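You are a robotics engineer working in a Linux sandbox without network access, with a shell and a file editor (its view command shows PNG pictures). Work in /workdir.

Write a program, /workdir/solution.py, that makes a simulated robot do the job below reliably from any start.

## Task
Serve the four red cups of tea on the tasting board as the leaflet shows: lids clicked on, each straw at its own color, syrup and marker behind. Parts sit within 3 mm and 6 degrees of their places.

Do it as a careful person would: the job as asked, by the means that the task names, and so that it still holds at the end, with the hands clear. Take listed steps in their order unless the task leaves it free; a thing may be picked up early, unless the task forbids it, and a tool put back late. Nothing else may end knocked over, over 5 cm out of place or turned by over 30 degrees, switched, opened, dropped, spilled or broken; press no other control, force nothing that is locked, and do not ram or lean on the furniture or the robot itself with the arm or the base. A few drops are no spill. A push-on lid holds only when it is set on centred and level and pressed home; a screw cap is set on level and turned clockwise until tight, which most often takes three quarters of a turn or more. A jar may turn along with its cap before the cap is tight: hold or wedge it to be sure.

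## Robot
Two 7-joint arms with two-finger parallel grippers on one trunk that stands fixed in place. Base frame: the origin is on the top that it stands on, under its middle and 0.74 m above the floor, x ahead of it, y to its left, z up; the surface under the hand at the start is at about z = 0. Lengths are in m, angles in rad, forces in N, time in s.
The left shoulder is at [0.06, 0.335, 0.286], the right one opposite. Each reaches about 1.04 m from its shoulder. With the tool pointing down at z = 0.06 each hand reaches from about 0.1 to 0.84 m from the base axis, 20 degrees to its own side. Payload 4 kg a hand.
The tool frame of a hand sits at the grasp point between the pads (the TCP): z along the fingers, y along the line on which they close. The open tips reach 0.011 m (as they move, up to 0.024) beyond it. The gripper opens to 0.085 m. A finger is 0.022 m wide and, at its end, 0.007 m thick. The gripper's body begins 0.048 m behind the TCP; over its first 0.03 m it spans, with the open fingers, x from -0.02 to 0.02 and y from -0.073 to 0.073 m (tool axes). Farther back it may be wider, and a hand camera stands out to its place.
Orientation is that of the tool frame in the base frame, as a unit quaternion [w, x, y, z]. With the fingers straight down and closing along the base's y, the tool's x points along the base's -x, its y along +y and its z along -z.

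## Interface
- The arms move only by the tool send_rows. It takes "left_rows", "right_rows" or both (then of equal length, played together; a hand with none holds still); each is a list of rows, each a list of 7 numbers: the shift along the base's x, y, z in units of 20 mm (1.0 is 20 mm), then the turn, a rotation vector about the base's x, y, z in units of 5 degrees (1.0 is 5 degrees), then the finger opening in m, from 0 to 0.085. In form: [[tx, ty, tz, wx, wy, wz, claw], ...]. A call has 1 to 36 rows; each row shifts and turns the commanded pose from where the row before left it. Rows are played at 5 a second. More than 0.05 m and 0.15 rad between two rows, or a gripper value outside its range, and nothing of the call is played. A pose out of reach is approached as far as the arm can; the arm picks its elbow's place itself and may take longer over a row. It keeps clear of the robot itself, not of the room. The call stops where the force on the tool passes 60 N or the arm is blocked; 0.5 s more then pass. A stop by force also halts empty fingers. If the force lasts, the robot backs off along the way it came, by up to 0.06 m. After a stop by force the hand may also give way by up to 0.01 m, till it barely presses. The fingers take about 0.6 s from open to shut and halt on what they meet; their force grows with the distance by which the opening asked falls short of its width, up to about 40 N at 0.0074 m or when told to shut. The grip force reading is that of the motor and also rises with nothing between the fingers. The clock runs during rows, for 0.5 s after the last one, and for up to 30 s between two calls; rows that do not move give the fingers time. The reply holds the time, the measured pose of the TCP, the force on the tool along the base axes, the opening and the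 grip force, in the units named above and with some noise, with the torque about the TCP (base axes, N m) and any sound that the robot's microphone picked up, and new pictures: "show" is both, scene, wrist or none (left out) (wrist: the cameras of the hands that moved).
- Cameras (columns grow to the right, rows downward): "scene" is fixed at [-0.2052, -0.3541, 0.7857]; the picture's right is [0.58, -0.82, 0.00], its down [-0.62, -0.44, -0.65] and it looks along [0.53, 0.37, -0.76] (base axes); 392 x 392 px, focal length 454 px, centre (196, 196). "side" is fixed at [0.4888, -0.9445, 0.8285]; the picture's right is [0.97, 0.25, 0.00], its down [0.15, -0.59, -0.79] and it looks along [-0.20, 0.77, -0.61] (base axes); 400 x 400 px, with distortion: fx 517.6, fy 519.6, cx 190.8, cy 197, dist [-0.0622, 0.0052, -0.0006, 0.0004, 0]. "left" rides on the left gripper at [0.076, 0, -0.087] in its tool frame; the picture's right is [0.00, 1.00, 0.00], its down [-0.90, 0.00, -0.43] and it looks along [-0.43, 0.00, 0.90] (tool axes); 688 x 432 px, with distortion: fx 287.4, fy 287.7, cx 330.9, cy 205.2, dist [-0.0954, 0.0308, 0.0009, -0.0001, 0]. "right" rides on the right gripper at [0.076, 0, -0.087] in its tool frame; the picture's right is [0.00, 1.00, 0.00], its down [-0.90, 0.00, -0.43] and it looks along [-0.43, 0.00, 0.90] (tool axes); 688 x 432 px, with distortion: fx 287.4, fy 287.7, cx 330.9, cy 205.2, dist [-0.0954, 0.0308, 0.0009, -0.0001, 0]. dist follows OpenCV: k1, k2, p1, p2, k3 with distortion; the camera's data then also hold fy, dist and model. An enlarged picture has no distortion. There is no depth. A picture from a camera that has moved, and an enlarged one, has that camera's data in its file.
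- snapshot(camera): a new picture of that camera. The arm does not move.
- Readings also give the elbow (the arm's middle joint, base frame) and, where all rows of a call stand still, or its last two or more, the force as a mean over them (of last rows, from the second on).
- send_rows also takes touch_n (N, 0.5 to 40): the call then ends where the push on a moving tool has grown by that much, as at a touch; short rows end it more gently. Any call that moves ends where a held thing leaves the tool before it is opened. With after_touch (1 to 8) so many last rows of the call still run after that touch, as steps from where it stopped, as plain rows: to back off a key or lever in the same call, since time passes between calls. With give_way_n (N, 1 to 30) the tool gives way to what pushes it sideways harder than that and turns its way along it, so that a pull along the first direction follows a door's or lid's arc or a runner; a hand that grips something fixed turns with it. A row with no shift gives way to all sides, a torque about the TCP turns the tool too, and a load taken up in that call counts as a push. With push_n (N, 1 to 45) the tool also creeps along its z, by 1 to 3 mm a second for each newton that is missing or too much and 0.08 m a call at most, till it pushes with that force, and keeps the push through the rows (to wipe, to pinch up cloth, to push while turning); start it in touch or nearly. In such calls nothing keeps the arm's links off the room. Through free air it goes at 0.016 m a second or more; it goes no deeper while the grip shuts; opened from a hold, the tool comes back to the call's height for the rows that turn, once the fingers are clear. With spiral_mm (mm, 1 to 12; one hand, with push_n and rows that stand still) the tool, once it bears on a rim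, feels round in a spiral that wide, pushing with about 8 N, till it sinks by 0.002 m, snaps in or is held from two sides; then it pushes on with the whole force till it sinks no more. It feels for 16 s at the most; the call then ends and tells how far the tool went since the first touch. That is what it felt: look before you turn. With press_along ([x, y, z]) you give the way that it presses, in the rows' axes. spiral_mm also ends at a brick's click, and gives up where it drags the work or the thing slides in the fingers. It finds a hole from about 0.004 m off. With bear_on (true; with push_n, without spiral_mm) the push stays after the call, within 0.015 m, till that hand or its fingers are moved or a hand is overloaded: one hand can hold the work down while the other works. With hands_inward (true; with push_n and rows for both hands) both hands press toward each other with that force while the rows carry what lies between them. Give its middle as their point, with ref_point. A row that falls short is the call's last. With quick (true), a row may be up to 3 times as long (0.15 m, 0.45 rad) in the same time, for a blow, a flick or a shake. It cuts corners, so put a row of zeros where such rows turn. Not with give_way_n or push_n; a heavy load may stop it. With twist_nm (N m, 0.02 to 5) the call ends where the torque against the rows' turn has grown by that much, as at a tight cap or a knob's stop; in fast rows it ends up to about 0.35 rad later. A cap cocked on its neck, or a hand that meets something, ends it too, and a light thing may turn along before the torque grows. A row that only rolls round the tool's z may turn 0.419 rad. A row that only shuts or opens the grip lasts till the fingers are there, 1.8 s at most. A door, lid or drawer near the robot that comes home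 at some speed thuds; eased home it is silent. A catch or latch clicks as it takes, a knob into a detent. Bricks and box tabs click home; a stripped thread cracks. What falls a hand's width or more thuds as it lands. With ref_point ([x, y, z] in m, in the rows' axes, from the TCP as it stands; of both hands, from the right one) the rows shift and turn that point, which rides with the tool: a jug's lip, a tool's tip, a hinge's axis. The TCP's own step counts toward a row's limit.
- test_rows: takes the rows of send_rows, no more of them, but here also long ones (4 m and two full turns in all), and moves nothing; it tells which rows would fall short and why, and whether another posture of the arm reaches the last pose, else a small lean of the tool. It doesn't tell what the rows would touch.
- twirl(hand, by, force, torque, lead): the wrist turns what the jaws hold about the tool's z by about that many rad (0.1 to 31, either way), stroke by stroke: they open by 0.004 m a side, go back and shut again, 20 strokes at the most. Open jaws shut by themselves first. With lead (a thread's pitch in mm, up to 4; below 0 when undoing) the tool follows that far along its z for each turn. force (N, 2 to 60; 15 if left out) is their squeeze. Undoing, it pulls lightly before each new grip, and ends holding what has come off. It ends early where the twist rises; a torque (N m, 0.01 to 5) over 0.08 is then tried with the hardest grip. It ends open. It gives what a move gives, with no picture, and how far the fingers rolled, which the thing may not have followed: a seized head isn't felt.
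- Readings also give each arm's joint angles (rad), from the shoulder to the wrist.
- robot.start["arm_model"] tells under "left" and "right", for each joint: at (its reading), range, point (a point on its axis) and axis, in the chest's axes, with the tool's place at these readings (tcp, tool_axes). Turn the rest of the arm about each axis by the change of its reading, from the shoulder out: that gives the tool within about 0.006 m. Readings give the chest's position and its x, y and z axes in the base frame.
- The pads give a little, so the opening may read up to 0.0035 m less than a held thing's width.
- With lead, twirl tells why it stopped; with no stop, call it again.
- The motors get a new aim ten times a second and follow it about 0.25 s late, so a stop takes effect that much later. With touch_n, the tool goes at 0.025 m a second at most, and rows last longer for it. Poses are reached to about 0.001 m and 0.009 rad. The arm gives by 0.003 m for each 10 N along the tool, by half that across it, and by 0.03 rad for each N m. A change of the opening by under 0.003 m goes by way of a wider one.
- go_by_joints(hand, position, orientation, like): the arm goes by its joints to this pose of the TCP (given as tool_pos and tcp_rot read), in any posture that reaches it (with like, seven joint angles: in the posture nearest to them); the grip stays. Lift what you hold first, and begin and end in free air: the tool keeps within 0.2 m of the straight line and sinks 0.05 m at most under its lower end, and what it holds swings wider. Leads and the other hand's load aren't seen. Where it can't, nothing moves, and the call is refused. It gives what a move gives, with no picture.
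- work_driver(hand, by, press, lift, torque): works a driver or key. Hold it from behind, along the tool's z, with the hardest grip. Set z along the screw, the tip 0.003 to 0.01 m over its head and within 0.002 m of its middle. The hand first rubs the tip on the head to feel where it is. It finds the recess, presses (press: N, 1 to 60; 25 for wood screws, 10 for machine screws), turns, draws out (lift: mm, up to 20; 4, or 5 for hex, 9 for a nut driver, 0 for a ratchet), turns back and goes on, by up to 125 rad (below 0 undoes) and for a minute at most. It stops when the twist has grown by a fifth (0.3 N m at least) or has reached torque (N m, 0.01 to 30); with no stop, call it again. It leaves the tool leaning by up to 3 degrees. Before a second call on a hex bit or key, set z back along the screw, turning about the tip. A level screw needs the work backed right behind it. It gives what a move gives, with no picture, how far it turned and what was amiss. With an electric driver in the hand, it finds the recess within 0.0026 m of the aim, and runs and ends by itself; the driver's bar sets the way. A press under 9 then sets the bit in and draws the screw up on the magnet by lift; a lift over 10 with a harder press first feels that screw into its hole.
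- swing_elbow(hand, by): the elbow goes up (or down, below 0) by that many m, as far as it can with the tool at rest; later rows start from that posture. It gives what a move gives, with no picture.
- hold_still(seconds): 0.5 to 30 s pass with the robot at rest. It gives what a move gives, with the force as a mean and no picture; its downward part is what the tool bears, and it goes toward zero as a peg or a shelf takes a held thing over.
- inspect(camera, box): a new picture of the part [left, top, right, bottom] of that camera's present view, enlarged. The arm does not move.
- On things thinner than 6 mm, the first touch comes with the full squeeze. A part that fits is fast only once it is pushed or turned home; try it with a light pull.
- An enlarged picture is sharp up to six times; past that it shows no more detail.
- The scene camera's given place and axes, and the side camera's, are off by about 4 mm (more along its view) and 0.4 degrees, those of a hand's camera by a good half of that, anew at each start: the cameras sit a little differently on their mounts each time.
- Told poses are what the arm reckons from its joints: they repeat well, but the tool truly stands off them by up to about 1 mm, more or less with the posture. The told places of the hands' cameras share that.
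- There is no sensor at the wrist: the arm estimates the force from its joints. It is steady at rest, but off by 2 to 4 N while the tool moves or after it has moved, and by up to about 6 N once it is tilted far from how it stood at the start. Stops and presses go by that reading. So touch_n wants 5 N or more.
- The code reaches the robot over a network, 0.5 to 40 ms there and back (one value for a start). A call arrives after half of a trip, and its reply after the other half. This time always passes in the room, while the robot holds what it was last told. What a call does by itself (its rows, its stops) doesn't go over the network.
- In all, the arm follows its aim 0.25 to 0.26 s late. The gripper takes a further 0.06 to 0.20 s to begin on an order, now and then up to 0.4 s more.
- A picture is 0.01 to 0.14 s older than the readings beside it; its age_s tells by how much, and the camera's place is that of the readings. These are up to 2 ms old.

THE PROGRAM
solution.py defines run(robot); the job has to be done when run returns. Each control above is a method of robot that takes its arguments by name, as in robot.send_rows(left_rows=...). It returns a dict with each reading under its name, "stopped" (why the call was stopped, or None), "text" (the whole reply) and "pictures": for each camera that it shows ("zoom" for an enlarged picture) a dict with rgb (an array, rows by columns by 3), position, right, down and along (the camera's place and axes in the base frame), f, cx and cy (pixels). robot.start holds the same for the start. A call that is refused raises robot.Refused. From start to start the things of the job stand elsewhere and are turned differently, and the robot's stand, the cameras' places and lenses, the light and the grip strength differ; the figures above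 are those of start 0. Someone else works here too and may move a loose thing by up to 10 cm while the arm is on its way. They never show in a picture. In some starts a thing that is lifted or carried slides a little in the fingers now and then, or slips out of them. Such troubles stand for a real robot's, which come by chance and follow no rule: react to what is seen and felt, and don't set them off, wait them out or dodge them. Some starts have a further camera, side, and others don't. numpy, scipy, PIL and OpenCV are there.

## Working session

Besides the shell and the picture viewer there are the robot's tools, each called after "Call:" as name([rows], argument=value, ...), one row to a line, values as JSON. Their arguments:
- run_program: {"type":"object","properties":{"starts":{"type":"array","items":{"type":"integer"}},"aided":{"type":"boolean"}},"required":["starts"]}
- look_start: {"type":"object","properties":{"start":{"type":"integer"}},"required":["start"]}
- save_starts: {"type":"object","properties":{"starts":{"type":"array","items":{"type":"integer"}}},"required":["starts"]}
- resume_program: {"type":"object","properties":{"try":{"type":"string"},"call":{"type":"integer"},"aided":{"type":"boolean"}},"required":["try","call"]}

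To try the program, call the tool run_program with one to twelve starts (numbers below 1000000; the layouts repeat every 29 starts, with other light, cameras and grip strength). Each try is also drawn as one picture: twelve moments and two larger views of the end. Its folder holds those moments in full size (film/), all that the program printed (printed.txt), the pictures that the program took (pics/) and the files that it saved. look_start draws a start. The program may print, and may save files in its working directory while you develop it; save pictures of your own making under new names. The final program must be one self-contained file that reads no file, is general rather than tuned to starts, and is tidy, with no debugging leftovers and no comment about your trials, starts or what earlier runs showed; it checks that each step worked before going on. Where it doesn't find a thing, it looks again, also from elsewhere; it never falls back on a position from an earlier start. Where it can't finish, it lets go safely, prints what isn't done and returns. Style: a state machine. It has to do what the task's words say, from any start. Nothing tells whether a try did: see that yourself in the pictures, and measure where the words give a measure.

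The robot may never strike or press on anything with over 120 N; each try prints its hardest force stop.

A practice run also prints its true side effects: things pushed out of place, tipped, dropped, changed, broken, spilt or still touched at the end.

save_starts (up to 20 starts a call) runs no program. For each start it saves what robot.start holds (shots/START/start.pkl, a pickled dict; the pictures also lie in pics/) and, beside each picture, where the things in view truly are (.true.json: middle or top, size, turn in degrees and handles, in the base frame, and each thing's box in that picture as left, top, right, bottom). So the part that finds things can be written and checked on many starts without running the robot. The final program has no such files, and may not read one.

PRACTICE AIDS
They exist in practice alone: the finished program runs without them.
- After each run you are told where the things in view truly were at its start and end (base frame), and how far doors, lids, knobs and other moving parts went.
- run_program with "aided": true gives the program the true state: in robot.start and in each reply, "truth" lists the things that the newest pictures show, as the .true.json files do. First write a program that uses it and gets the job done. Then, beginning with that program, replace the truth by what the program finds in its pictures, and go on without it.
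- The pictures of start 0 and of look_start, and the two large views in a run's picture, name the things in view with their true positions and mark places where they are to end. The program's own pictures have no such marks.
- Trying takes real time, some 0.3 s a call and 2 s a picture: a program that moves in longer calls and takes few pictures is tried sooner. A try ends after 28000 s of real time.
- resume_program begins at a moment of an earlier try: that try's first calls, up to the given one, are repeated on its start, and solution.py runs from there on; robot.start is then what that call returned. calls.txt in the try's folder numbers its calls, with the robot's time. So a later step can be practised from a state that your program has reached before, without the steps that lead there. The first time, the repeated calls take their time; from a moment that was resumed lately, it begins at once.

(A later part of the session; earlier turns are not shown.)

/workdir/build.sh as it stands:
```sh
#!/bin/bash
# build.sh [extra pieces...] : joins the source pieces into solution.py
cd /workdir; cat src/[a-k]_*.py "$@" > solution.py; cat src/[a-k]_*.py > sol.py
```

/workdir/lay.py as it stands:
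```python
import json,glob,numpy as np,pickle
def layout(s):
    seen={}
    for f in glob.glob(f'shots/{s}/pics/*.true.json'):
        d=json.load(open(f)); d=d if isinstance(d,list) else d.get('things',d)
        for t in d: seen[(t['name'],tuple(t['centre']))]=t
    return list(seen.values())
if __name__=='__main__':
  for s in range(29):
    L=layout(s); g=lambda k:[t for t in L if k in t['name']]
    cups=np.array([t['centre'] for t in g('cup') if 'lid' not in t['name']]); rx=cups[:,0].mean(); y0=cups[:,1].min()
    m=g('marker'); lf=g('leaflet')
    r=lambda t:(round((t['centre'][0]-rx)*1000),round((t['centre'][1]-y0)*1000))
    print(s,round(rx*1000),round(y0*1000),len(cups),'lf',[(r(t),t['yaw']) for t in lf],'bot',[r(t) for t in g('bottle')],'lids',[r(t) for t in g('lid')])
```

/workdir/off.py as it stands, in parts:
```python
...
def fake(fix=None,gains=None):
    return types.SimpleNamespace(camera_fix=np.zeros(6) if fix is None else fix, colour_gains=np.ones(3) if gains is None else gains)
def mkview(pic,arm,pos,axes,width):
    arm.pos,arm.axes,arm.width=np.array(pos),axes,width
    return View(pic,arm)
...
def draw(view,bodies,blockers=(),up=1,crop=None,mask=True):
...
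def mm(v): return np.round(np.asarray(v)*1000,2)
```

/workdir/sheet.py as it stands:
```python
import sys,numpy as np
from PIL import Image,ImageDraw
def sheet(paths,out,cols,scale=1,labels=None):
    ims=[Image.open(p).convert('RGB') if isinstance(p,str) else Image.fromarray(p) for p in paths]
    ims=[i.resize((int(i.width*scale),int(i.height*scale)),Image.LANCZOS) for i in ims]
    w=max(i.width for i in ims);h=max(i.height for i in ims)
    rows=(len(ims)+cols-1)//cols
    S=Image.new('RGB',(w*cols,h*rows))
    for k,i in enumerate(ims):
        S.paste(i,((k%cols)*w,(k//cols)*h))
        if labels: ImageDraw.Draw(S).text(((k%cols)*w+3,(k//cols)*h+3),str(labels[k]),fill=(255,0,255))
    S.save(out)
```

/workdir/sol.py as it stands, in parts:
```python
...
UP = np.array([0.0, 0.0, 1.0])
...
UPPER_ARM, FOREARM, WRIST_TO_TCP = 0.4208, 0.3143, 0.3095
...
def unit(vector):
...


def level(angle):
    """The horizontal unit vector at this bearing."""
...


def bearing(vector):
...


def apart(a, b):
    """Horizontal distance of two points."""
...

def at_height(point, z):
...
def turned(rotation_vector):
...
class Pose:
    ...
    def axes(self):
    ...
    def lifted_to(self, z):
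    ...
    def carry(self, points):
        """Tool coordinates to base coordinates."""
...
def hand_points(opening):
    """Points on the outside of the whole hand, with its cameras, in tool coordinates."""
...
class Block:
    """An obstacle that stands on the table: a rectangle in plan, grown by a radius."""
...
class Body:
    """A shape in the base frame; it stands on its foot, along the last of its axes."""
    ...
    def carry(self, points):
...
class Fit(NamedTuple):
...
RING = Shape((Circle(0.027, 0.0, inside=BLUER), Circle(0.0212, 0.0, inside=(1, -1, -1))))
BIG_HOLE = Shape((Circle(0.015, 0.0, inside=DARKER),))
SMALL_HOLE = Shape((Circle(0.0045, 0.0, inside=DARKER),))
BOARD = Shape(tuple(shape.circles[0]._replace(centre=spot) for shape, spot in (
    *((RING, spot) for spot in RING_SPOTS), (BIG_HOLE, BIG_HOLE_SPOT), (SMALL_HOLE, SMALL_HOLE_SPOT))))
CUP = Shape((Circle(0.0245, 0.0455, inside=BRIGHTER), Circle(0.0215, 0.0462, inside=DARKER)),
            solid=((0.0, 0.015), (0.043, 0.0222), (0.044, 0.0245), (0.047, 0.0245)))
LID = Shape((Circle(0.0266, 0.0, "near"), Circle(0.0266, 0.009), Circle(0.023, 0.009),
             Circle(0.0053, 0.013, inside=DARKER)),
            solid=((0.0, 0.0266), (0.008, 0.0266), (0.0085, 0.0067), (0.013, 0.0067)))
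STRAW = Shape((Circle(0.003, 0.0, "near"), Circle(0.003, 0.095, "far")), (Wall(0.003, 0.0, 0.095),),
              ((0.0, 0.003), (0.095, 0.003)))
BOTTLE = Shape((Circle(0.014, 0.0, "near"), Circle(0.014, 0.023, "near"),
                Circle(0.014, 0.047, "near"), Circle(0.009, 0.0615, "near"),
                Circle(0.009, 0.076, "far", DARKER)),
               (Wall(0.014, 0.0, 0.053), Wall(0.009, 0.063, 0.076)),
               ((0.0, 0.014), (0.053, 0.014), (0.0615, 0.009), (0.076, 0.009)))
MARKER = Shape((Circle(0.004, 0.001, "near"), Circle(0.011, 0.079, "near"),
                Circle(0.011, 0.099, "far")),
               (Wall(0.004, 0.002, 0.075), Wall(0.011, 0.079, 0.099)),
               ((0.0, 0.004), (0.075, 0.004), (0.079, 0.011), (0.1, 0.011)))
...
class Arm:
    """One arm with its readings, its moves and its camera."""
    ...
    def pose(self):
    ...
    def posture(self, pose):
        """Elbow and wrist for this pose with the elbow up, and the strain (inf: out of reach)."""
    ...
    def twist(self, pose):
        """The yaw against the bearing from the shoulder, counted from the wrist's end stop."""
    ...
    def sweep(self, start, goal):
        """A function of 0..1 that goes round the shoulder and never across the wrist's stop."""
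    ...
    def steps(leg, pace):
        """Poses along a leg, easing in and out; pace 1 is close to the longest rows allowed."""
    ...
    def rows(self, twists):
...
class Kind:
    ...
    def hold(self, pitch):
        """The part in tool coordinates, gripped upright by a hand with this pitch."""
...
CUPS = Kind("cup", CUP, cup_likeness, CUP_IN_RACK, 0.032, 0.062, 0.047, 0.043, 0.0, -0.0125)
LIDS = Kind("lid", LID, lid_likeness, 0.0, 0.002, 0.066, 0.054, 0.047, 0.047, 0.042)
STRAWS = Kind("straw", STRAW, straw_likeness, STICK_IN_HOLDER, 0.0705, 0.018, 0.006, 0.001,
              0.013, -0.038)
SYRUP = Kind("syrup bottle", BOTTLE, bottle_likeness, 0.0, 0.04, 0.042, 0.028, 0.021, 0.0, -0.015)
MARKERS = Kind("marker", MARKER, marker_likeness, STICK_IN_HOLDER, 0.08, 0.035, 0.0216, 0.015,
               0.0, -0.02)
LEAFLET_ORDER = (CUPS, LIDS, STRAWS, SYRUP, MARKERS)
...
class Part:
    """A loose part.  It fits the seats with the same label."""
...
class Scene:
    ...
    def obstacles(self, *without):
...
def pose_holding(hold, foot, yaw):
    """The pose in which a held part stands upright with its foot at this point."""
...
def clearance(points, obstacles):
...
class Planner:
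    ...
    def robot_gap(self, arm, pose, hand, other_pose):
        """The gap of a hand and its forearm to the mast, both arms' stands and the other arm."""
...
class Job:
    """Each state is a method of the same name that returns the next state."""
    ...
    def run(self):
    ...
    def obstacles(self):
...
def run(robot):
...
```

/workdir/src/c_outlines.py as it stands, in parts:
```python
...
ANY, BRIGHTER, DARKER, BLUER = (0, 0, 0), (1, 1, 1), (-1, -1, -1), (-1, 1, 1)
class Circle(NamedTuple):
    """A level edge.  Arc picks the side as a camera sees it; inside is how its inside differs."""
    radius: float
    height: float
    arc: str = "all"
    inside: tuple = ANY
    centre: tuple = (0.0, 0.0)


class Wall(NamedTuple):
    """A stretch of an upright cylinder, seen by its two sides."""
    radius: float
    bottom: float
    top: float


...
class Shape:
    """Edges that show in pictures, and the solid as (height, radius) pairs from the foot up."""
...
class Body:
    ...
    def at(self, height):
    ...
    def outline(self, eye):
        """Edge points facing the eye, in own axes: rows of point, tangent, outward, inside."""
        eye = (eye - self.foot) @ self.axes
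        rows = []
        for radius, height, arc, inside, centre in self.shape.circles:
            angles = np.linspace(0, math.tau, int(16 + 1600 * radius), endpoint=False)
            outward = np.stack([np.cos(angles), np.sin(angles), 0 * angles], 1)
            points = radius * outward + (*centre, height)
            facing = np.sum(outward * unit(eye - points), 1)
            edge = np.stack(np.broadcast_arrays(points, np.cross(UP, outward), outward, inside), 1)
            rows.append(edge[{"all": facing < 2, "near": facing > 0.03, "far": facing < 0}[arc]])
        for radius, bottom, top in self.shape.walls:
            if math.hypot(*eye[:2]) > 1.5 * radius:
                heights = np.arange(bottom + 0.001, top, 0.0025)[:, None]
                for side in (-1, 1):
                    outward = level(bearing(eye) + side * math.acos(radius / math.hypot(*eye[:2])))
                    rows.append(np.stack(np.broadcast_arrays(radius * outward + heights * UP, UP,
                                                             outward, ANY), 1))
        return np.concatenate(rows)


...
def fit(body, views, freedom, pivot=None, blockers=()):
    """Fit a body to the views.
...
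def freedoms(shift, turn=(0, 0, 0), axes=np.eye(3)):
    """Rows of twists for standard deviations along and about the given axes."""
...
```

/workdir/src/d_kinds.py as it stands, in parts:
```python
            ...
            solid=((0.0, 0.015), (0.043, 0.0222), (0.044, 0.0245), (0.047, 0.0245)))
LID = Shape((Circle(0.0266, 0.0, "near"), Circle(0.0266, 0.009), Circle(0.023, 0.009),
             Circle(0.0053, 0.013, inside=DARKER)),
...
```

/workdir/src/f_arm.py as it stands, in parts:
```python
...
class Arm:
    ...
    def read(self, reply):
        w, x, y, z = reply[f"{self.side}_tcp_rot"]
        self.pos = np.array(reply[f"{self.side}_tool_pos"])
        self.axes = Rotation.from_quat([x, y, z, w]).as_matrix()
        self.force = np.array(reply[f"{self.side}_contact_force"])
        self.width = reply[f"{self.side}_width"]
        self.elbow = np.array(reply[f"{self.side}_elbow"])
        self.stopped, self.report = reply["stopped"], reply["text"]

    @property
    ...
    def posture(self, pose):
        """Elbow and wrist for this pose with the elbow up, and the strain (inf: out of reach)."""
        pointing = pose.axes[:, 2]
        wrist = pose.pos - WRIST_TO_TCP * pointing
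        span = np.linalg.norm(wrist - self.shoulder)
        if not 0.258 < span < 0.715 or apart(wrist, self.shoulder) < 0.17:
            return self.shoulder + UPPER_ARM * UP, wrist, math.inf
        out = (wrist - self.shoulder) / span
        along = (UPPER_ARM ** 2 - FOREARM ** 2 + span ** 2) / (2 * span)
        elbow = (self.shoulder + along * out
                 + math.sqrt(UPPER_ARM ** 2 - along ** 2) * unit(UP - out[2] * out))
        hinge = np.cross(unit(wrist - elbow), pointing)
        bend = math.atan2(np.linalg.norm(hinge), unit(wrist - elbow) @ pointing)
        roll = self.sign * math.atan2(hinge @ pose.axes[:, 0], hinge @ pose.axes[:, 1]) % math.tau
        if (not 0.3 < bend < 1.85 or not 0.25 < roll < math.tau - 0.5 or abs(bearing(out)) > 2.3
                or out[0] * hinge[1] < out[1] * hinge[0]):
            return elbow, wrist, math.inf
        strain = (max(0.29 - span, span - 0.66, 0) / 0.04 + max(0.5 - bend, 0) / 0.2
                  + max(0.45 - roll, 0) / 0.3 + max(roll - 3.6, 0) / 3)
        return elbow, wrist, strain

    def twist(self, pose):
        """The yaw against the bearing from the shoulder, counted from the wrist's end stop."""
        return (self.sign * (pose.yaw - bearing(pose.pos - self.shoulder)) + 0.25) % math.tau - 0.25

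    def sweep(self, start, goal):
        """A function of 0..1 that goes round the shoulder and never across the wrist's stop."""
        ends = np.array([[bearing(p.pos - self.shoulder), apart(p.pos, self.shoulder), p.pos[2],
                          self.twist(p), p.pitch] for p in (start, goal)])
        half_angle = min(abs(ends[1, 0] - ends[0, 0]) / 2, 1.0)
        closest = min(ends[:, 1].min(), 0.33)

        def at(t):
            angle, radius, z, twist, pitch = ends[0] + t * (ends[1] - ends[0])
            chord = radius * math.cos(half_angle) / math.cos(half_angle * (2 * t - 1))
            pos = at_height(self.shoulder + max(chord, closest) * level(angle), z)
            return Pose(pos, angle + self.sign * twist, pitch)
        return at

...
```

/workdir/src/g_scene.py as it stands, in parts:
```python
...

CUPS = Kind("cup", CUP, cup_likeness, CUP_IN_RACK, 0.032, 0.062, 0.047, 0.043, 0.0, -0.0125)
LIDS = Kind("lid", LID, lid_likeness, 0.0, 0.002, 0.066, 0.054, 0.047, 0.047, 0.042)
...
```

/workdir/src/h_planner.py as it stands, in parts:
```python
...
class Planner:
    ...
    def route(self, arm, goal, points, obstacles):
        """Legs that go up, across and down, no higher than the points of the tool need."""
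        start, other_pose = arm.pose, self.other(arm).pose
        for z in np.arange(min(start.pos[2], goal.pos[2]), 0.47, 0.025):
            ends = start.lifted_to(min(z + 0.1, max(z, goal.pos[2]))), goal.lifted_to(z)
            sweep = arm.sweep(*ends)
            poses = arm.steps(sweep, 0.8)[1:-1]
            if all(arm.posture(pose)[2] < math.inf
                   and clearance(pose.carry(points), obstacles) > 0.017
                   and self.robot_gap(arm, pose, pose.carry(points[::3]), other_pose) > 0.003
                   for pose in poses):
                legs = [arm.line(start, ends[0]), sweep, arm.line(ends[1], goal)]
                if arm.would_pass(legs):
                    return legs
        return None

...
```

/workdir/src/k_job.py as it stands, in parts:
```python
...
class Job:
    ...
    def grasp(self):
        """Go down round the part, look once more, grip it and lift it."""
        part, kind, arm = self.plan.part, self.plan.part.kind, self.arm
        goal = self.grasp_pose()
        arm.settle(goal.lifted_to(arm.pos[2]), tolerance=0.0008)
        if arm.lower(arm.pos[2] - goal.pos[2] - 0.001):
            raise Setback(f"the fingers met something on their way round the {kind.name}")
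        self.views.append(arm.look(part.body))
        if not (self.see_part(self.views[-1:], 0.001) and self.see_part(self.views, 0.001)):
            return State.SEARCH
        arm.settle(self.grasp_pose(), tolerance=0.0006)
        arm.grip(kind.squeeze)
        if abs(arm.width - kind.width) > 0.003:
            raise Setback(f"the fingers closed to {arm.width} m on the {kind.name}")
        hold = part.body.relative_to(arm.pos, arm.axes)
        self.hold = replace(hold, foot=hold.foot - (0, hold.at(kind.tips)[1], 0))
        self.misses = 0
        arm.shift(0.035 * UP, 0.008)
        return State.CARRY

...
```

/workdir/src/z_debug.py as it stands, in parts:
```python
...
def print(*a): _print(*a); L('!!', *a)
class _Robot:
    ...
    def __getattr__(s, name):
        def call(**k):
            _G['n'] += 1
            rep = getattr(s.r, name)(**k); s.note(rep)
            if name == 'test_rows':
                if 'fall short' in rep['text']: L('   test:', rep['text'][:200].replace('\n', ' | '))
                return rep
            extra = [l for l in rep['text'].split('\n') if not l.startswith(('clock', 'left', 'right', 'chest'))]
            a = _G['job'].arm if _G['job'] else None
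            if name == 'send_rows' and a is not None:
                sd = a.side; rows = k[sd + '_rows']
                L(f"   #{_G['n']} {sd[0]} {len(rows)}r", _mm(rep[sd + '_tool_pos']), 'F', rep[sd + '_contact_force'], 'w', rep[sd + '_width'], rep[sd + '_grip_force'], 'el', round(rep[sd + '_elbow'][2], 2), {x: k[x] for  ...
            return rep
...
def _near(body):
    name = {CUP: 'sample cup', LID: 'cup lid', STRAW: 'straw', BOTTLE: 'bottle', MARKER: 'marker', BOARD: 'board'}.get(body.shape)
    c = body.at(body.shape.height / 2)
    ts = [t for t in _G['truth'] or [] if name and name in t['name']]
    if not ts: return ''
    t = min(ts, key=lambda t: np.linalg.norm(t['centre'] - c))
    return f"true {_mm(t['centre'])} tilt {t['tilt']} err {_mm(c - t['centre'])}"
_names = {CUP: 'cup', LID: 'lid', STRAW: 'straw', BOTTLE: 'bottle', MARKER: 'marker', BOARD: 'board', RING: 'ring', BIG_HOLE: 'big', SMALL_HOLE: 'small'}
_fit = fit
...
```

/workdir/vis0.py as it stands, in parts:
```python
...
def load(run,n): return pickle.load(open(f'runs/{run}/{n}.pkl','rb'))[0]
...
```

```bash
cd /workdir && cat > mock.py <<'EOF'
"""Kinematic stand-in: checks the planner on the saved layouts, with vision replaced by the true places."""
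import pickle, sys, time, numpy as np
import sol
from sol import *
from lay import layout
class Mock:
    class Refused(Exception): pass
    def __init__(s, st):
        s.start = pickle.load(open(f'shots/{st}/start.pkl', 'rb')); s.r = dict(s.start); s.r['stopped'] = None; s.r['text'] = 'snap'; s.rows = 0
    def send_rows(s, **k):
        for sd in ('left', 'right'):
            for row in k.get(sd + '_rows', []):
                assert np.linalg.norm(row[:3]) * .02 <= .05 and np.linalg.norm(row[3:6]) * np.radians(5) <= .15, row
                s.rows += 1
                s.r[sd + '_tool_pos'] = np.add(s.r[sd + '_tool_pos'], np.multiply(row[:3], .02))
                w, x, y, z = s.r[sd + '_tcp_rot']
                x, y, z, w = (Rotation.from_rotvec(np.multiply(row[3:6], np.radians(5))) * Rotation.from_quat([x, y, z, w])).as_quat()
                s.r[sd + '_tcp_rot'] = [w, x, y, z]
                s.r[sd + '_width'] = {k.squeeze: k.width for k in LEAFLET_ORDER}.get(row[6], row[6])
        return s.r
    def test_rows(s, **k): return {'text': 'ok'}
def setup(st, rng=None):
    L = layout(st); rb = Mock(st); job = Job(rb); sc = job.scene
    g = lambda k: [np.array(t['centre']) for t in L if k in t['name']]
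    B = [t for t in L if 'board' in t['name']][0]; yaw = np.radians(B['yaw'] + 90)
    board = Body(BOARD, at_height(B['centre'] - 0.025 * level(yaw), 0.032), turned(yaw * UP))
    cups = sorted(g('sample cup'), key=lambda c: -c[1])
    parts = {CUPS: [Part(CUPS, Body(CUP, at_height(c, .025))) for c in cups], LIDS: [Part(LIDS, Body(LID, at_height(c, 0))) for c in g('lid')],
             SYRUP: [Part(SYRUP, Body(BOTTLE, at_height(c, 0))) for c in g('bottle')],
             STRAWS: [Part(STRAWS, Body(STRAW, at_height(cups[-1] + (.01, -.101 - .036 * i, 0), .007)), c) for i, c in enumerate(['yellow', 'pink', 'green', 'blue'])],
             MARKERS: [Part(MARKERS, Body(MARKER, at_height(cups[-1] + (.01, -.245, 0), .007)))]}
    def tb(views, held=None): sc.board = board; return True
    sc.track_board = tb; sc.calibrate = lambda a, v: True; sc.candidates = lambda kind, v, n, near=None: parts[kind]
    sc.sight = lambda kind, body, *a: Fit(body, 1.0)
    cols = itertools.cycle(['green', 'yellow', 'blue', 'pink']); sol.colour_of = lambda *a: next(cols)
    sol.Clutter = lambda v, k: Block(np.array([0.24, cups[0][1] + 0.135, 0]), 0.04, 0, (0.06, 0.043))
    sol.fit = lambda body, *a, **k: Fit(body, 1.0); Arm.look = lambda *a: None
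    return job, rb, parts
if __name__ == '__main__':
    for st in map(int, sys.argv[1:]) if len(sys.argv) > 1 else range(29):
        job, rb, parts = setup(st); out = []; t0 = time.time(); ch = job.choose
        def choose():
            r = ch(); p = job.plan
            if p: out.append(f"{p.part.kind.name[:2]}{p.arm.side[0].upper()}{p.cost:.1f}" + (f"p{pose_holding(p.hold, UP, 0).pitch:.1f}" if p.hold.axes[0, 2] > .01 else ''))
            return r
        job.choose = choose
        msgs = []; sol.print = lambda m: msgs.append(m)
        job.run(); print(st, f'{time.time() - t0:.0f}s', rb.rows // 5, *out, *dict.fromkeys(msgs))
EOF
python3 - <<'EOF'
from mock import *
job,rb,parts=setup(0); a=job.arms[1]; job.arm=a
sw=a.sweep(a.pose.lifted_to(.37),a.rest)
for p in a.steps(sw,0.8)[:3]:
    h=p.carry(hand_points(0.085))
    print(a.posture(p)[2],clearance(h,job.obstacles()),job.planner.robot_gap(a,p,h,job.arms[0].pose))
for st in range(29):
    rb=Mock(st); print(st,[(round(a.twist(a.pose),2),round(a.posture(a.pose)[2],1),rb.start[a.side+'_joint angles'][6]) for a in (Arm(rb,'left'),Arm(rb,'right'))],end=' ')
EOF
```

```text
inf 0.03 0.20901142208445153
inf 0.03 0.23896881996275857
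0.7275587888072071 0.03 0.2662810708941322
0 [(0.47, inf, 2.506), (0.31, inf, 2.498)] 1 [(0.42, inf, 2.452), (0.19, inf, 2.436)] 2 [(0.55, np.float64(0.7), 2.475), (-0.22, inf, -2.553)] 3 [(0.48, inf, 2.487), (0.08, inf, 2.363)] 4 [(0.54, 0.7, 2.412), (0.15, inf, 2.412)] 5 [(0.88, 0.6, 2.276), (5.71, 0.0, -2.396)] 6 [(0.55, np.float64(0.8), 2.505), (5.93, 0.3, -2.56)] 7 [(0.47, inf, 2.508), (0.2, inf, 2.288)] 8 [(0.21, inf, 2.478), (0.45, inf, 2.485)] 9 [(0.41, inf, 2.532), (0.42, inf, 2.527)] 10 [(0.44, inf, 2.447), (0.1, inf, 2.447)] 11 [(0.63, np.float64(1.4), 2.525), (5.94, 0.4, -2.47)] 12 [(0.4, inf, 2.606), (0.46, inf, 2.492)] 13 [(0.46, inf, 2.436), (0.37, inf, 2.566)] 14 [(0.49, inf, 2.429), (0.2, inf, 2.412)] 15 [(0.51, 0.7, 2.456), (0.13, inf, 2.323)] 16 [(0.5, inf, 2.47), (0.11, inf, 2.515)] 17 [(0.45, inf, 2.553), (0.24, inf, 2.442)] 18 [(0.45, inf, 2.459), (0.17, inf, 2.594)] 19 [(0.51, 0.7, 2.377), (0.17, inf, 2.361)] 20 [(0.45, inf, 2.477), (0.4, inf, 2.473)] 21 [(0.45, inf, 2.506), (0.18, inf, 2.587)] 22 [(0.69, np.float64(1.5), 2.412), (5.92, 0.3, -2.471)] 23 [(0.66, 0.7, 2.421), (0.19, inf, 2.276)] 24 [(0.52, 0.7, 2.433), (0.21, inf, 2.564)] 25 [(0.51, 0.7, 2.477), (0.1, inf, 2.443)] 26 [(0.48, inf, 2.505), (-0.08, inf, -2.553)] 27 [(0.37, inf, 2.677), (0.21, inf, 2.505)] 28 [(0.43, inf, 2.464), (0.12, inf, 2.48)] 
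```

```bash
cd /workdir && python3 - <<'EOF'
from mock import *
for st in (0,2,23):
  rb=Mock(st); a=Arm(rb,'left'); pose=a.pose
  pointing=pose.axes[:,2]; e,w,s=a.posture(pose)
  hinge=np.cross(unit(w-e),pointing)
  print(a.shoulder,pose.pos,pose.yaw,pose.pitch,e,w,s,np.arctan2(np.linalg.norm(hinge),unit(w-e)@pointing),math.atan2(hinge@pose.axes[:,0],hinge@pose.axes[:,1]),a.twist(pose))
print(rb.start['arm_model']['left'])
EOF
```

```text
[0.0603 0.3354 0.2857] [0.4365 0.1463 0.2698] 0.0019979993393257622 -0.001998003343297754 [0.17227933 0.27901963 0.68738959] [0.43588162 0.14629876 0.57929938] inf 1.2179383709299112 -0.46876436055497467 0.4677698749271313
[0.0619 0.3349 0.286 ] [0.5414 0.0447 0.3256] 0.001999999333333724 0.0 [0.27259532 0.20738429 0.62720356] [0.5414 0.0447 0.6351] 0.7200220846270242 1.5959228741586267 -0.5462443333128937 0.5462443333128936
[0.0617 0.3351 0.2856] [0.3623 0.1023 0.345 ] 0.0 0.0 [0.11650019 0.29265994 0.70065231] [0.3623 0.1023 0.6545] 0.6747394199711597 1.423421841974376 -0.6589670472661071 0.658967047266107
{'at': [0.31154, 0.18448, -0.40404, 1.54758, 0.07313, 1.42489, 2.42077], 'range': [[-3.05433, 3.05433], [-2.19911, 2.19911], [-3.05433, 3.05433], [0.03491, 2.53073], [-3.05433, 3.05433], [-2.04204, 2.04204], [-3.05433, 3.05433]], 'point': [[0.06, 0.33, -0.1283], [0.0616, 0.3351, 0.0], [0.1003, 0.3294, 0.2068], [0.1329, 0.3127, 0.4141], [0.2838, 0.1719, 0.3842], [0.3625, 0.1026, 0.3687], [0.3623, 0.1026, 0.2013]], 'axis': [[0.0, 0.0, -1.0], [0.3066, 0.9519, 0.0], [0.1746, -0.0562, 0.983], [0.6498, 0.7567, -0.0721], [0.7437, -0.6525, -0.1458], [0.6595, 0.7517, 0.0002], [-0.0002, 0.0004, -1.0]], 'slides': [False, False, False, False, False, False, False], 'tcp': [0.3623, 0.1026, 0.0592], 'tool_axes': [[-1.0, -0.0006, 0.0002], [-0.0006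, 1.0, 0.0004], [-0.0002, 0.0004, -1.0]]}
```

```bash
cd /workdir && python3 - <<'EOF'
s=open('src/f_arm.py').read()
s=s.replace("roll = self.sign * math.atan2(hinge @ pose.axes[:, 0], hinge @ pose.axes[:, 1]) % math.tau","roll = -self.sign * math.atan2(*(hinge @ pose.axes[:, :2])) % math.tau")
s=s.replace('''        self.elbow = np.array(reply[f"{self.side}_elbow"])
''','''        self.elbow = np.array(reply[f"{self.side}_elbow"])
        self.wrist_joint = reply[f"{self.side}_joint angles"][6]
''')
s=s.replace('''    def twist(self, pose):
        """The yaw against the bearing from the shoulder, counted from the wrist's end stop."""
        return (self.sign * (pose.yaw - bearing(pose.pos - self.shoulder)) + 0.25) % math.tau - 0.25
''','''    def twist(self, pose, near):
        """The yaw against the bearing from the shoulder, counted from the wrist's end stop."""
        twist = self.sign * (pose.yaw - bearing(pose.pos - self.shoulder))
        return near + math.remainder(twist - near, math.tau)
''')
s=s.replace('''                          self.twist(p), p.pitch] for p in (start, goal)])''','''                          self.twist(p, near), p.pitch]
                         for p, near in ((start, math.pi - self.wrist_joint), (goal, math.pi))])''')
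open('src/f_arm.py','w').write(s)
s=open('src/h_planner.py').read()
s=s.replace('''            if all(arm.posture(pose)[2] < math.inf
                   and clearance(pose.carry(points), obstacles) > 0.017
                   and self.robot_gap(arm, pose, pose.carry(points[::3]), other_pose) > 0.003
                   for pose in poses):''','''            in_reach = [arm.posture(pose)[2] < math.inf for pose in poses]
            if in_reach == sorted(in_reach) and all(
                    clearance(pose.carry(points), obstacles) > 0.017
                    and self.robot_gap(arm, pose, pose.carry(points[::3]), other_pose) > 0.003
                    for pose in poses):''')
open('src/h_planner.py','w').write(s)
s=open('src/f_arm.py').read()
s=s.replace('''        if not 0.258 < span < 0.715 or apart(wrist, self.shoulder) < 0.17:
            return self.shoulder + UPPER_ARM * UP, wrist, math.inf
        out = (wrist - self.shoulder) / span
        along = (UPPER_ARM ** 2 - FOREARM ** 2 + span ** 2) / (2 * span)
''','''        out = (wrist - self.shoulder) / span
        along = min((UPPER_ARM ** 2 - FOREARM ** 2 + span ** 2) / (2 * span), UPPER_ARM)
''').replace('''        if (not 0.3 < bend < 1.85 or not 0.25 < roll < math.tau - 0.5 or abs(bearing(out)) > 2.3
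                or out[0] * hinge[1] < out[1] * hinge[0]):''','''        if not (0.258 < span < 0.715 and apart(wrist, self.shoulder) > 0.17 and 0.3 < bend < 1.85
                and 0.25 < roll < math.tau - 0.5 and abs(bearing(out)) < 2.3
                and out[0] * hinge[1] > out[1] * hinge[0]):''')
open('src/f_arm.py','w').write(s)
s=open('mock.py').read()
s=s.replace("                s.r[sd + '_width']","""                dy = np.radians(5) * row[5]; sh = np.array([.06, .335 if sd == 'left' else -.335, 0]); p1 = s.r[sd + '_tool_pos']; p0 = p1 - np.multiply(row[:3], .02)
                J = list(s.r[sd + '_joint angles']); J[6] -= (1 if sd == 'left' else -1) * (dy - bearing(p1 - sh) + bearing(p0 - sh)); s.r[sd + '_joint angles'] = J
                s.r[sd + '_width']""")
open('mock.py','w').write(s)
EOF
./build.sh src/z_debug.py; time python3 mock.py 0 5 2>&1 | tail
```

```text
0 19s 337 cuL0.2 cuL0.2 cuL0.4 cuR0.7 liR0.1 liR0.2 liL1.3 liL1.5p0.3 stL0.2 stL0.2 stL0.4 stL1.5p0.1 syL0.6 maR0.6
5 12s 275 cuL0.2 cuL0.2 cuL0.6p0.1 cuL1.2p0.4 liL0.1 liL1.3p0.4 liR2.7p0.3 stR0.8p0.1 stR1.0p0.3 stR1.3p0.3 syR0.8p0.1 maR0.4 not done: the lid at blue not done: the blue straw
real	0m31.331s
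user	0m31.474s
sys	0m0.032s
```

```bash
cd /workdir && (python3 mock.py > mock.out 2>&1 &) ; cat > rl.sh <<'EOF'
#!/bin/bash
# rl.sh RUN from to : part of a run's log
sed -n "${2:-1},${3:-80}p" /workdir/runs/$1/log.txt | tr -d ',' | sed 's/  */ /g; s/the force on the tool changed by as much as was asked/TOUCH/' | cut -c1-${4:-200}
EOF
chmod +x rl.sh
```

```text
(no output)
```

Call:
run_program(starts=[0], aided=true)

```text
start 0: the program ran to its end; ended at 128 s after 98 calls; force stops 0; side effects: tea cup is still touched; picture: runs/013_start0/film.png
truly, at the start (base frame, m): tasting board middle [0.223, 0.005, 0.016], turned -89.0 degrees; sample cup middle [0.385, 0.218, 0.049], turned -90.0 degrees; reusable straw middle [0.395, -0.18, 0.055], turned -90.0 degrees; sample cup middle [0.385, 0.143, 0.049], turned -90.0 degrees; reusable straw middle [0.395, -0.108, 0.055], turned -90.0 degrees; sample cup middle [0.385, 0.068, 0.049], turned -90.0 degrees; reusable straw middle [0.395, -0.216, 0.055], turned -90.0 degrees; sample cup middle [0.385, -0.007, 0.049], turned -90.0 degrees; reusable straw middle [0.395, -0.144, 0.055], turned -90.0 degrees; syrup bottle middle [0.239, -0.292, 0.038], turned -80.0 degrees; order marker middle [0.395, -0.252, 0.057], turned -90.0 degrees; cup lid middle [0.138, -0.202, 0.007], turned -91.0 degrees; cup lid middle [0.057, 0.195, 0.007], turned -95.0 degrees; cup lid middle [0.336, -0.244, 0.007], turned -79.0 degrees; cup lid middle [0.217, 0.244, 0.007], turned -62.0 degrees; leaflet middle [0.558, 0.052, 0.133], turned -95.0 degrees
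truly, at the end (base frame, m): tasting board middle [0.223, 0.005, 0.016], turned -89.0 degrees; sample cup middle [0.385, 0.218, 0.049], turned -90.0 degrees; reusable straw middle [0.395, -0.18, 0.055], turned -90.0 degrees; sample cup middle [0.385, 0.143, 0.049], turned -90.0 degrees; reusable straw middle [0.395, -0.108, 0.055], turned -90.0 degrees; sample cup middle [0.224, 0.656, 0.371], turned -45.0 degrees; reusable straw middle [0.395, -0.216, 0.055], turned -90.0 degrees; sample cup middle [0.385, -0.007, 0.049], turned -90.0 degrees; reusable straw middle [0.395, -0.144, 0.055], turned -90.0 degrees; syrup bottle middle [0.239, -0.292, 0.038], turned -80.0 degrees; order marker middle [0.395, -0.252, 0.057], turned -90.0 degrees; cup lid middle [0.138, -0.202, 0.007], turned -91.0 degrees; cup lid middle [0.057, 0.195, 0.007], turned -95.0 degrees; cup lid middle [0.336, -0.244, 0.007], turned -79.0 degrees; cup lid middle [0.217, 0.244, 0.007], turned -62.0 degrees; bearing bridge middle [0.235, 0.525, 0.112], turned -90.0 degrees
insert: the cup at blue stopped 0.0080 m short
insert: the cup at blue stopped 0.0079 m short
insert: the cup at blue stopped 0.0085 m short
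insert: the cup at blue stopped 0.0079 m short
not done: the syrup bottle
not done: the marker
not done: the cup at green
not done: the lid at green
not done: the green straw
not done: the cup at yellow
not done: the lid at yellow
not done: the yellow straw
not done: the cup at blue
not done: the lid at blue
not done: the blue straw
not done: the cup at pink
not done: the lid at pink
not done: the pink straw
calls 98 views 23 clock 127.6 cpu 12 setbacks 4
```

```bash
cd /workdir && wc -l runs/013_start0/log.txt && ./rl.sh 013_start0 1 62; cat mock.out
```

```text
132 runs/013_start0/log.txt
 0.0 SURVEY
 6.0 #2 l 27r [223.8 656.0 399.3] F [-0.1 -1.1 -0.4] w 0.0853 0.0 el 0.7 
 7.6 #4 r 5r [326.2 -150.4 344.6] F [-0.1 -1.6 -1.6] w 0.0853 0.1 el 0.67 
 9.5 #7 r 4r [281.8 -196.3 342.0] F [-0.3 -0.5 -1.8] w 0.0853 0.0 el 0.71 
 11.8 #10 r 8r [306.4 -45.8 204.7] F [-1.0 -0.7 -1.4] w 0.0853 0.1 el 0.62 
 15.4 #13 r 15r [199.5 -63.6 205.0] F [0.0 -2.5 -0.2] w 0.0853 0.0 el 0.71 
 18.3 #16 r 11r [155.9 -75.5 223.0] F [-0.6 -0.7 -0.7] w 0.0853 0.1 el 0.68 
 26.6 #19 r 35r [219.2 -655.3 400.6] F [-0.4 -1.3 0.0] w 0.0853 0.0 el 0.7 
 31.6 #21 l 22r [280.6 203.2 343.2] F [0.2 0.0 0.4] w 0.0853 0.1 el 0.71 
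 33.9 #24 l 8r [306.2 53.7 203.6] F [0.1 -1.1 1.9] w 0.0853 0.2 el 0.66 
 37.9 #27 l 17r [199.7 71.1 205.1] F [0.7 -0.8 0.7] w 0.0853 0.1 el 0.71 
 41.0 #30 l 11r [155.5 82.4 223.4] F [-0.7 -1.4 0.3] w 0.0853 0.1 el 0.71 
 41.0 fix right [-0.4 -0.4 0.1 0.3 0.0 -0.7] [0.94 0.98 1.09]
 41.0 fix left [-0.8 0.8 3.3 -2.9 -1.5 -2.6] [0.96 0.99 1.05]
 41.0 part cup 3 [385.8 -7.8 25.4]
 41.0 part cup 1 [386.0 142.4 24.3]
 41.0 part cup 2 [384.7 67.1 26.7]
 41.0 part cup 0 [385.8 218.0 23.6]
 41.0 part lid None [217.2 242.3 0.7]
 41.0 part lid None [140.1 -202.3 0.5]
 41.0 part lid None [337.1 -244.1 0.9]
 41.0 part lid None [58.7 192.5 0.1]
 41.0 part straw yellow [395.6 -108.0 6.8]
 41.0 part straw green [397.5 -181.2 5.9]
 41.0 part straw blue [397.7 -217.6 6.1]
 41.0 part straw pink [397.5 -145.1 5.8]
 41.0 part syrup bottle None [241.4 -294.7 -2.1]
 41.0 part marker None [396.8 -252.5 6.4]
 41.0 CHOOSE
 41.0 APPROACH the cup at blue left cost 0.2 yaw 1.05 pitch 0.0 [384.7 67.1 26.7]
 52.7 #33 l 13r [384.7 67.8 119.7] F [-0.5 -1.1 0.6] w 0.0624 0.0 el 0.61 
 52.7 fit cup [9] 0.86 [385.1 66.7 27.0] d [0.3 -0.3 0.3] lean [0.0 0.0] true [385.0 68.0 49.0] tilt 0 err [0.1 -1.3 1.5]
 52.7 GRASP
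 54.0 #35 l 3r [384.8 66.3 119.8] F [0.5 -1.1 0.8] w 0.0624 0.1 el 0.61 
 55.1 #36 l 3r [385.6 66.8 119.5] F [0.0 -1.2 0.4] w 0.0624 0.0 el 0.61 
 57.4 #37 l 9r [385.7 66.8 82.1] F [-0.3 -0.4 0.9] w 0.0624 0.0 el 0.59 {'touch_n': 6} 
 57.4 fit cup [10] 0.89 [385.3 66.7 26.4] d [0.2 -0.0 -0.6] lean [0.0 0.0] true [385.0 68.0 49.0] tilt 0 err [0.3 -1.3 0.9]
 57.4 fit cup [10 9] 0.89 [385.2 66.8 26.4] d [-0.1 0.1 0.0] lean [0.0 0.0] true [385.0 68.0 49.0] tilt 0 err [0.2 -1.2 0.9]
 58.7 #39 l 3r [385.0 66.3 80.0] F [0.6 0.5 2.1] w 0.0624 0.0 el 0.59 
 60.2 #40 l 1r [385.0 66.3 80.4] F [0.3 0.2 2.0] w 0.0463 14.0 el 0.59 
 61.9 #41 l 6r [385.3 66.3 114.8] F [-0.8 -1.1 0.5] w 0.0463 14.0 el 0.61 
 61.9 CARRY
 65.8 #43 l 16r [253.2 -32.5 110.5] F [-0.4 -0.1 0.4] w 0.0463 14.4 el 0.58 
 65.8 AIM
 65.8 fit board [11] 0.94 [198.2 4.5 31.9] d [0.0 0.2 -0.1] lean [0.0 0.0] true [223.0 5.0 16.0] tilt 0 err [-24.8 -0.5 16.0]
 65.8 fit cup [12] 0.75 [254.3 -32.1 55.8] d [0.4 0.3 -0.6] lean [-0.4 -0.2] true [254.0 -32.0 79.0] tilt 0 err [0.1 -0.1 0.3]
 65.8 fit cup [12] 0.93 [259.8 -32.1 52.4] d [6.0 0.3 -4.0] lean [-4.2 -0.2] true [254.0 -32.0 79.0] tilt 0 err [4.1 -0.1 -3.1]
 65.8 fit ring [13] 0.96 [198.5 -33.1 32.2] d [-0.1 -0.1 0.2] lean [0.0 0.0] 
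 65.8 INSERT
 67.7 #47 l 5r [195.4 -33.7 110.6] F [0.5 -0.2 0.1] w 0.0463 13.9 el 0.58 
 69.0 #48 l 4r [195.3 -34.4 96.3] F [0.4 -0.3 0.1] w 0.0463 14.2 el 0.57 {'touch_n': 6} 
 70.1 #49 l 3r [196.4 -33.4 96.6] F [-0.2 -0.7 -0.6] w 0.0463 13.5 el 0.57 
 71.2 #50 l 3r [196.4 -33.3 96.4] F [0.4 -0.5 -0.8] w 0.0463 14.2 el 0.57 
 73.0 #51 l 9r [196.7 -32.2 86.1] F [0.6 0.7 0.7] w 0.0463 13.6 el 0.56 {'touch_n': 6} stopped in row 6 (left hand): TOUCH; the commanded pose now lies on the row's line as far along as the tool got
 73.0 !! insert: the cup at blue stopped 0.0080 m short
 73.0 RECOVER
 74.2 #52 l 3r [196.2 -32.4 111.5] F [0.0 -1.4 0.3] w 0.0463 13.1 el 0.57 
 74.2 CARRY
 76.2 #54 l 7r [251.2 -33.2 114.4] F [0.4 -1.0 0.6] w 0.0463 12.6 el 0.57 
 76.2 AIM
 76.2 fit board [14] 0.95 [198.2 4.1 32.0] d [0.0 -0.4 0.0] lean [0.0 0.0] true [223.0 5.0 16.0] tilt 0 err [-24.8 -0.9 16.1]
 76.2 fit cup [15] 0.85 [254.7 -33.1 55.5] d [0.9 -0.1 -0.5] lean [0.4 -0.3] true [250.0 -33.0 83.0] tilt 6 err [4.9 -0.2 -4.0]
```

```bash
cd /workdir && cat >> off.py <<'EOF'
SH={'cup':CUP,'lid':LID,'straw':STRAW,'bottle':BOTTLE,'marker':MARKER,'board':BOARD,'ring':RING,'big':BIG_HOLE,'small':SMALL_HOLE}
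class Dump:
    def __init__(s,run):
        s.d=pickle.load(open(f'runs/{run}/dump.pkl','rb')); s.arms={k:fake(s.d['fix'][k],s.d['gains'][k]) for k in s.d['fix']}
        s.fits=s.d['fits']
    def view(s,n):
        x=s.d['views'][n]; p=dict(x['pic'],rgb=cv2.imdecode(x['png'],1))
        v=mkview(p,s.arms[x['side']],x['pos'],x['axes'],x['width']); v.truth=x['truth']; v.state=x['state']; v.n=n; v.side=x['side']; return v
    def bodies(s,n): return [Body(SH[f[1]],f[3],f[4]) for f in s.fits if n in f[2]]
EOF
cat > dv.py <<'EOF'
# dv.py RUN cols scale view[:fitindex]... : pictures of a run with the fitted outlines
from off import *
import sys
D=Dump(sys.argv[1]); ims=[]
for a in sys.argv[4:]:
    n,*k=a.split(':'); v=D.view(int(n)); b=D.bodies(int(n))
    ims.append(draw(v,[] if k==['x'] else [b[int(k[0])]] if k else b[-1:],mask=False))
sheet(ims,'a.png',int(sys.argv[2]),float(sys.argv[3]),sys.argv[4:])
EOF
python3 dv.py 013_start0 2 1 9 10 12:0 12:1; cat mock.out
```

```text
(no output)
```

View /workdir/a.png

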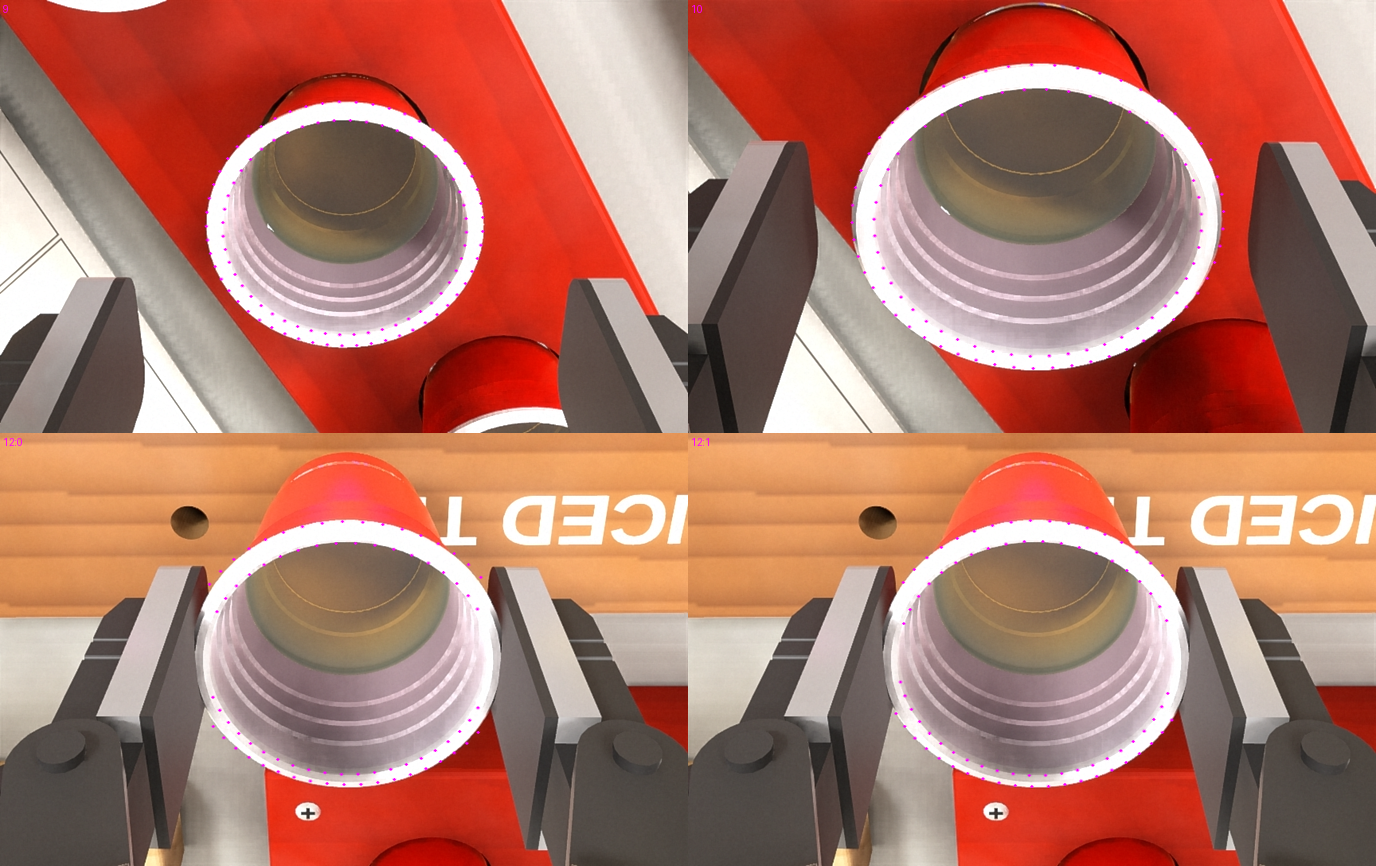

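```bash
cd /workdir && python3 - <<'EOF'
s=open('src/c_outlines.py').read()
s=s.replace('''    centre: tuple = (0.0, 0.0)


class Wall''','''    centre: tuple = (0.0, 0.0)
    oval: float = 0.0


class Wall''')
s=s.replace('''    """A stretch of an upright cylinder, seen by its two sides."""
    radius: float
    bottom: float
    top: float
''','''    """A stretch of an upright cylinder or cone, seen by its two sides."""
    radius: float
    bottom: float
    top: float
    flare: float = 0.0
''')
s=s.replace("for radius, height, arc, inside, centre in self.shape.circles:","for radius, height, arc, inside, centre, oval in self.shape.circles:")
s=s.replace("points = radius * outward + (*centre, height)","points = radius * outward * (1 + oval, 1 - oval, 1) + (*centre, height)")
old=s[s.index("        for radius, bottom, top in self.shape.walls:"):s.index("        return np.concatenate(rows)")]
new='''        for radius, bottom, top, flare in self.shape.walls:
            grazing = (radius + flare * eye[2]) / math.hypot(*eye[:2])
            heights = np.arange(bottom + 0.001, top, 0.0025)[:, None]
            for side in (-1, 1) if grazing < 0.7 else ():
                outward = level(bearing(eye) + side * math.acos(grazing))
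                slope = UP + flare * outward
                rows.append(np.stack(np.broadcast_arrays(radius * outward + heights * slope, slope,
                                                         outward, ANY), 1))
'''
s=s.replace(old,new)
open('src/c_outlines.py','w').write(s)
EOF
./build.sh; cat > t5.py <<'EOF'
from off import *
D=Dump('013_start0'); v=D.view(12); b0=Body(CUP,np.array([.2539,-.0322,.0560]))
ims=[]
for oval in (0.02,0.03,0.04,0.05):
  for r0,fl in ((0.015,0.167),(0.0155,0.15),(0.0155,0.167)):
    sh=Shape((Circle(0.0245,0.0455,inside=BRIGHTER,oval=oval),Circle(0.0215,0.0462,inside=DARKER,oval=oval),Circle(r0,0.0005,'near')),(Wall(r0,0.001,0.025,fl),),CUP.solid)
    f=fit(Body(sh,b0.foot),[v],freedoms((0.002, 0.0004, 0.004), (0.004, 0.08, 0),v.tool_axes),b0.at(0.04))
    print(oval,r0,fl,round(f.support,2),mm(f.body.foot),np.degrees(f.body.axes[:2,2]).round(1))
EOF
python3 t5.py; cat mock.out
```

```text
0.02 0.015 0.167 0.82 [253.15 -32.19  56.  ] [1. 0.]
0.02 0.0155 0.15 0.84 [254.06 -32.19  55.41] [0.4 0. ]
0.02 0.0155 0.167 0.78 [256.26 -32.14  54.2 ] [-1.2 -0.1]
0.03 0.015 0.167 0.85 [253.1  -32.21  55.84] [ 1.3 -0. ]
0.03 0.0155 0.15 0.85 [253.98 -32.21  55.33] [ 0.7 -0. ]
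0.03 0.0155 0.167 0.82 [254.08 -32.22  55.28] [ 0.6 -0. ]
0.04 0.015 0.167 0.85 [253.02 -32.21  55.99] [ 1.5 -0. ]
0.04 0.0155 0.15 0.83 [253.9  -32.22  55.42] [ 0.9 -0. ]
0.04 0.0155 0.167 0.79 [253.95 -32.22  55.41] [ 0.8 -0. ]
0.05 0.015 0.167 0.82 [253.03 -32.21  55.86] [ 1.7 -0. ]
0.05 0.0155 0.15 0.8 [253.91 -32.23  55.25] [ 1.1 -0. ]
0.05 0.0155 0.167 0.76 [254.   -32.25  55.17] [ 1.1 -0. ]
```

```bash
cd /workdir && python3 - <<'EOF'
s=open('src/d_kinds.py').read()
s=s.replace('''LID = Shape(''','''PINCHED_CUP = Shape((*(rim._replace(oval=0.02) for rim in CUP.circles), Circle(0.0155, 0.0005, "near")),
                    (Wall(0.0155, 0.001, 0.025, flare=0.15),), CUP.solid)
LID = Shape(''',1)
open('src/d_kinds.py','w').write(s)
s=open('src/g_scene.py').read()
s=s.replace("0.062, 0.047, 0.043, 0.0, -0.0125","0.062, 0.047, 0.044, 0.0, -0.0125")
open('src/g_scene.py','w').write(s)
s=open('src/k_job.py').read()
s=s.replace('''        self.hold = replace(hold, foot=hold.foot - (0, hold.at(kind.tips)[1], 0))
''','''        self.hold = Body(PINCHED_CUP if kind is CUPS else kind.shape,
                         hold.foot - (0, hold.at(kind.tips)[1], 0), hold.axes)
''')
open('src/k_job.py','w').write(s)
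s=open('src/z_debug.py').read()
s=s.replace("{CUP: 'sample cup',","{CUP: 'sample cup', PINCHED_CUP: 'sample cup',").replace("_names = {CUP: 'cup',","_names = {CUP: 'cup', PINCHED_CUP: 'pcup',")
s=s.replace("' | '.join(extra)[:160]","' | '.join(extra).replace('the force on the tool changed by as much as was asked', 'TOUCH').replace(\"; the commanded pose now lies on the row's line as far along as the tool got\", '')[:200]")
open('src/z_debug.py','w').write(s)
s=open('off.py').read()
s=s.replace("SH={'cup':CUP,","SH={'cup':CUP,'pcup':PINCHED_CUP,")
open('off.py','w').write(s)
EOF
./build.sh src/z_debug.py; sleep 200; cat mock.out
```

```text
(no output)
```

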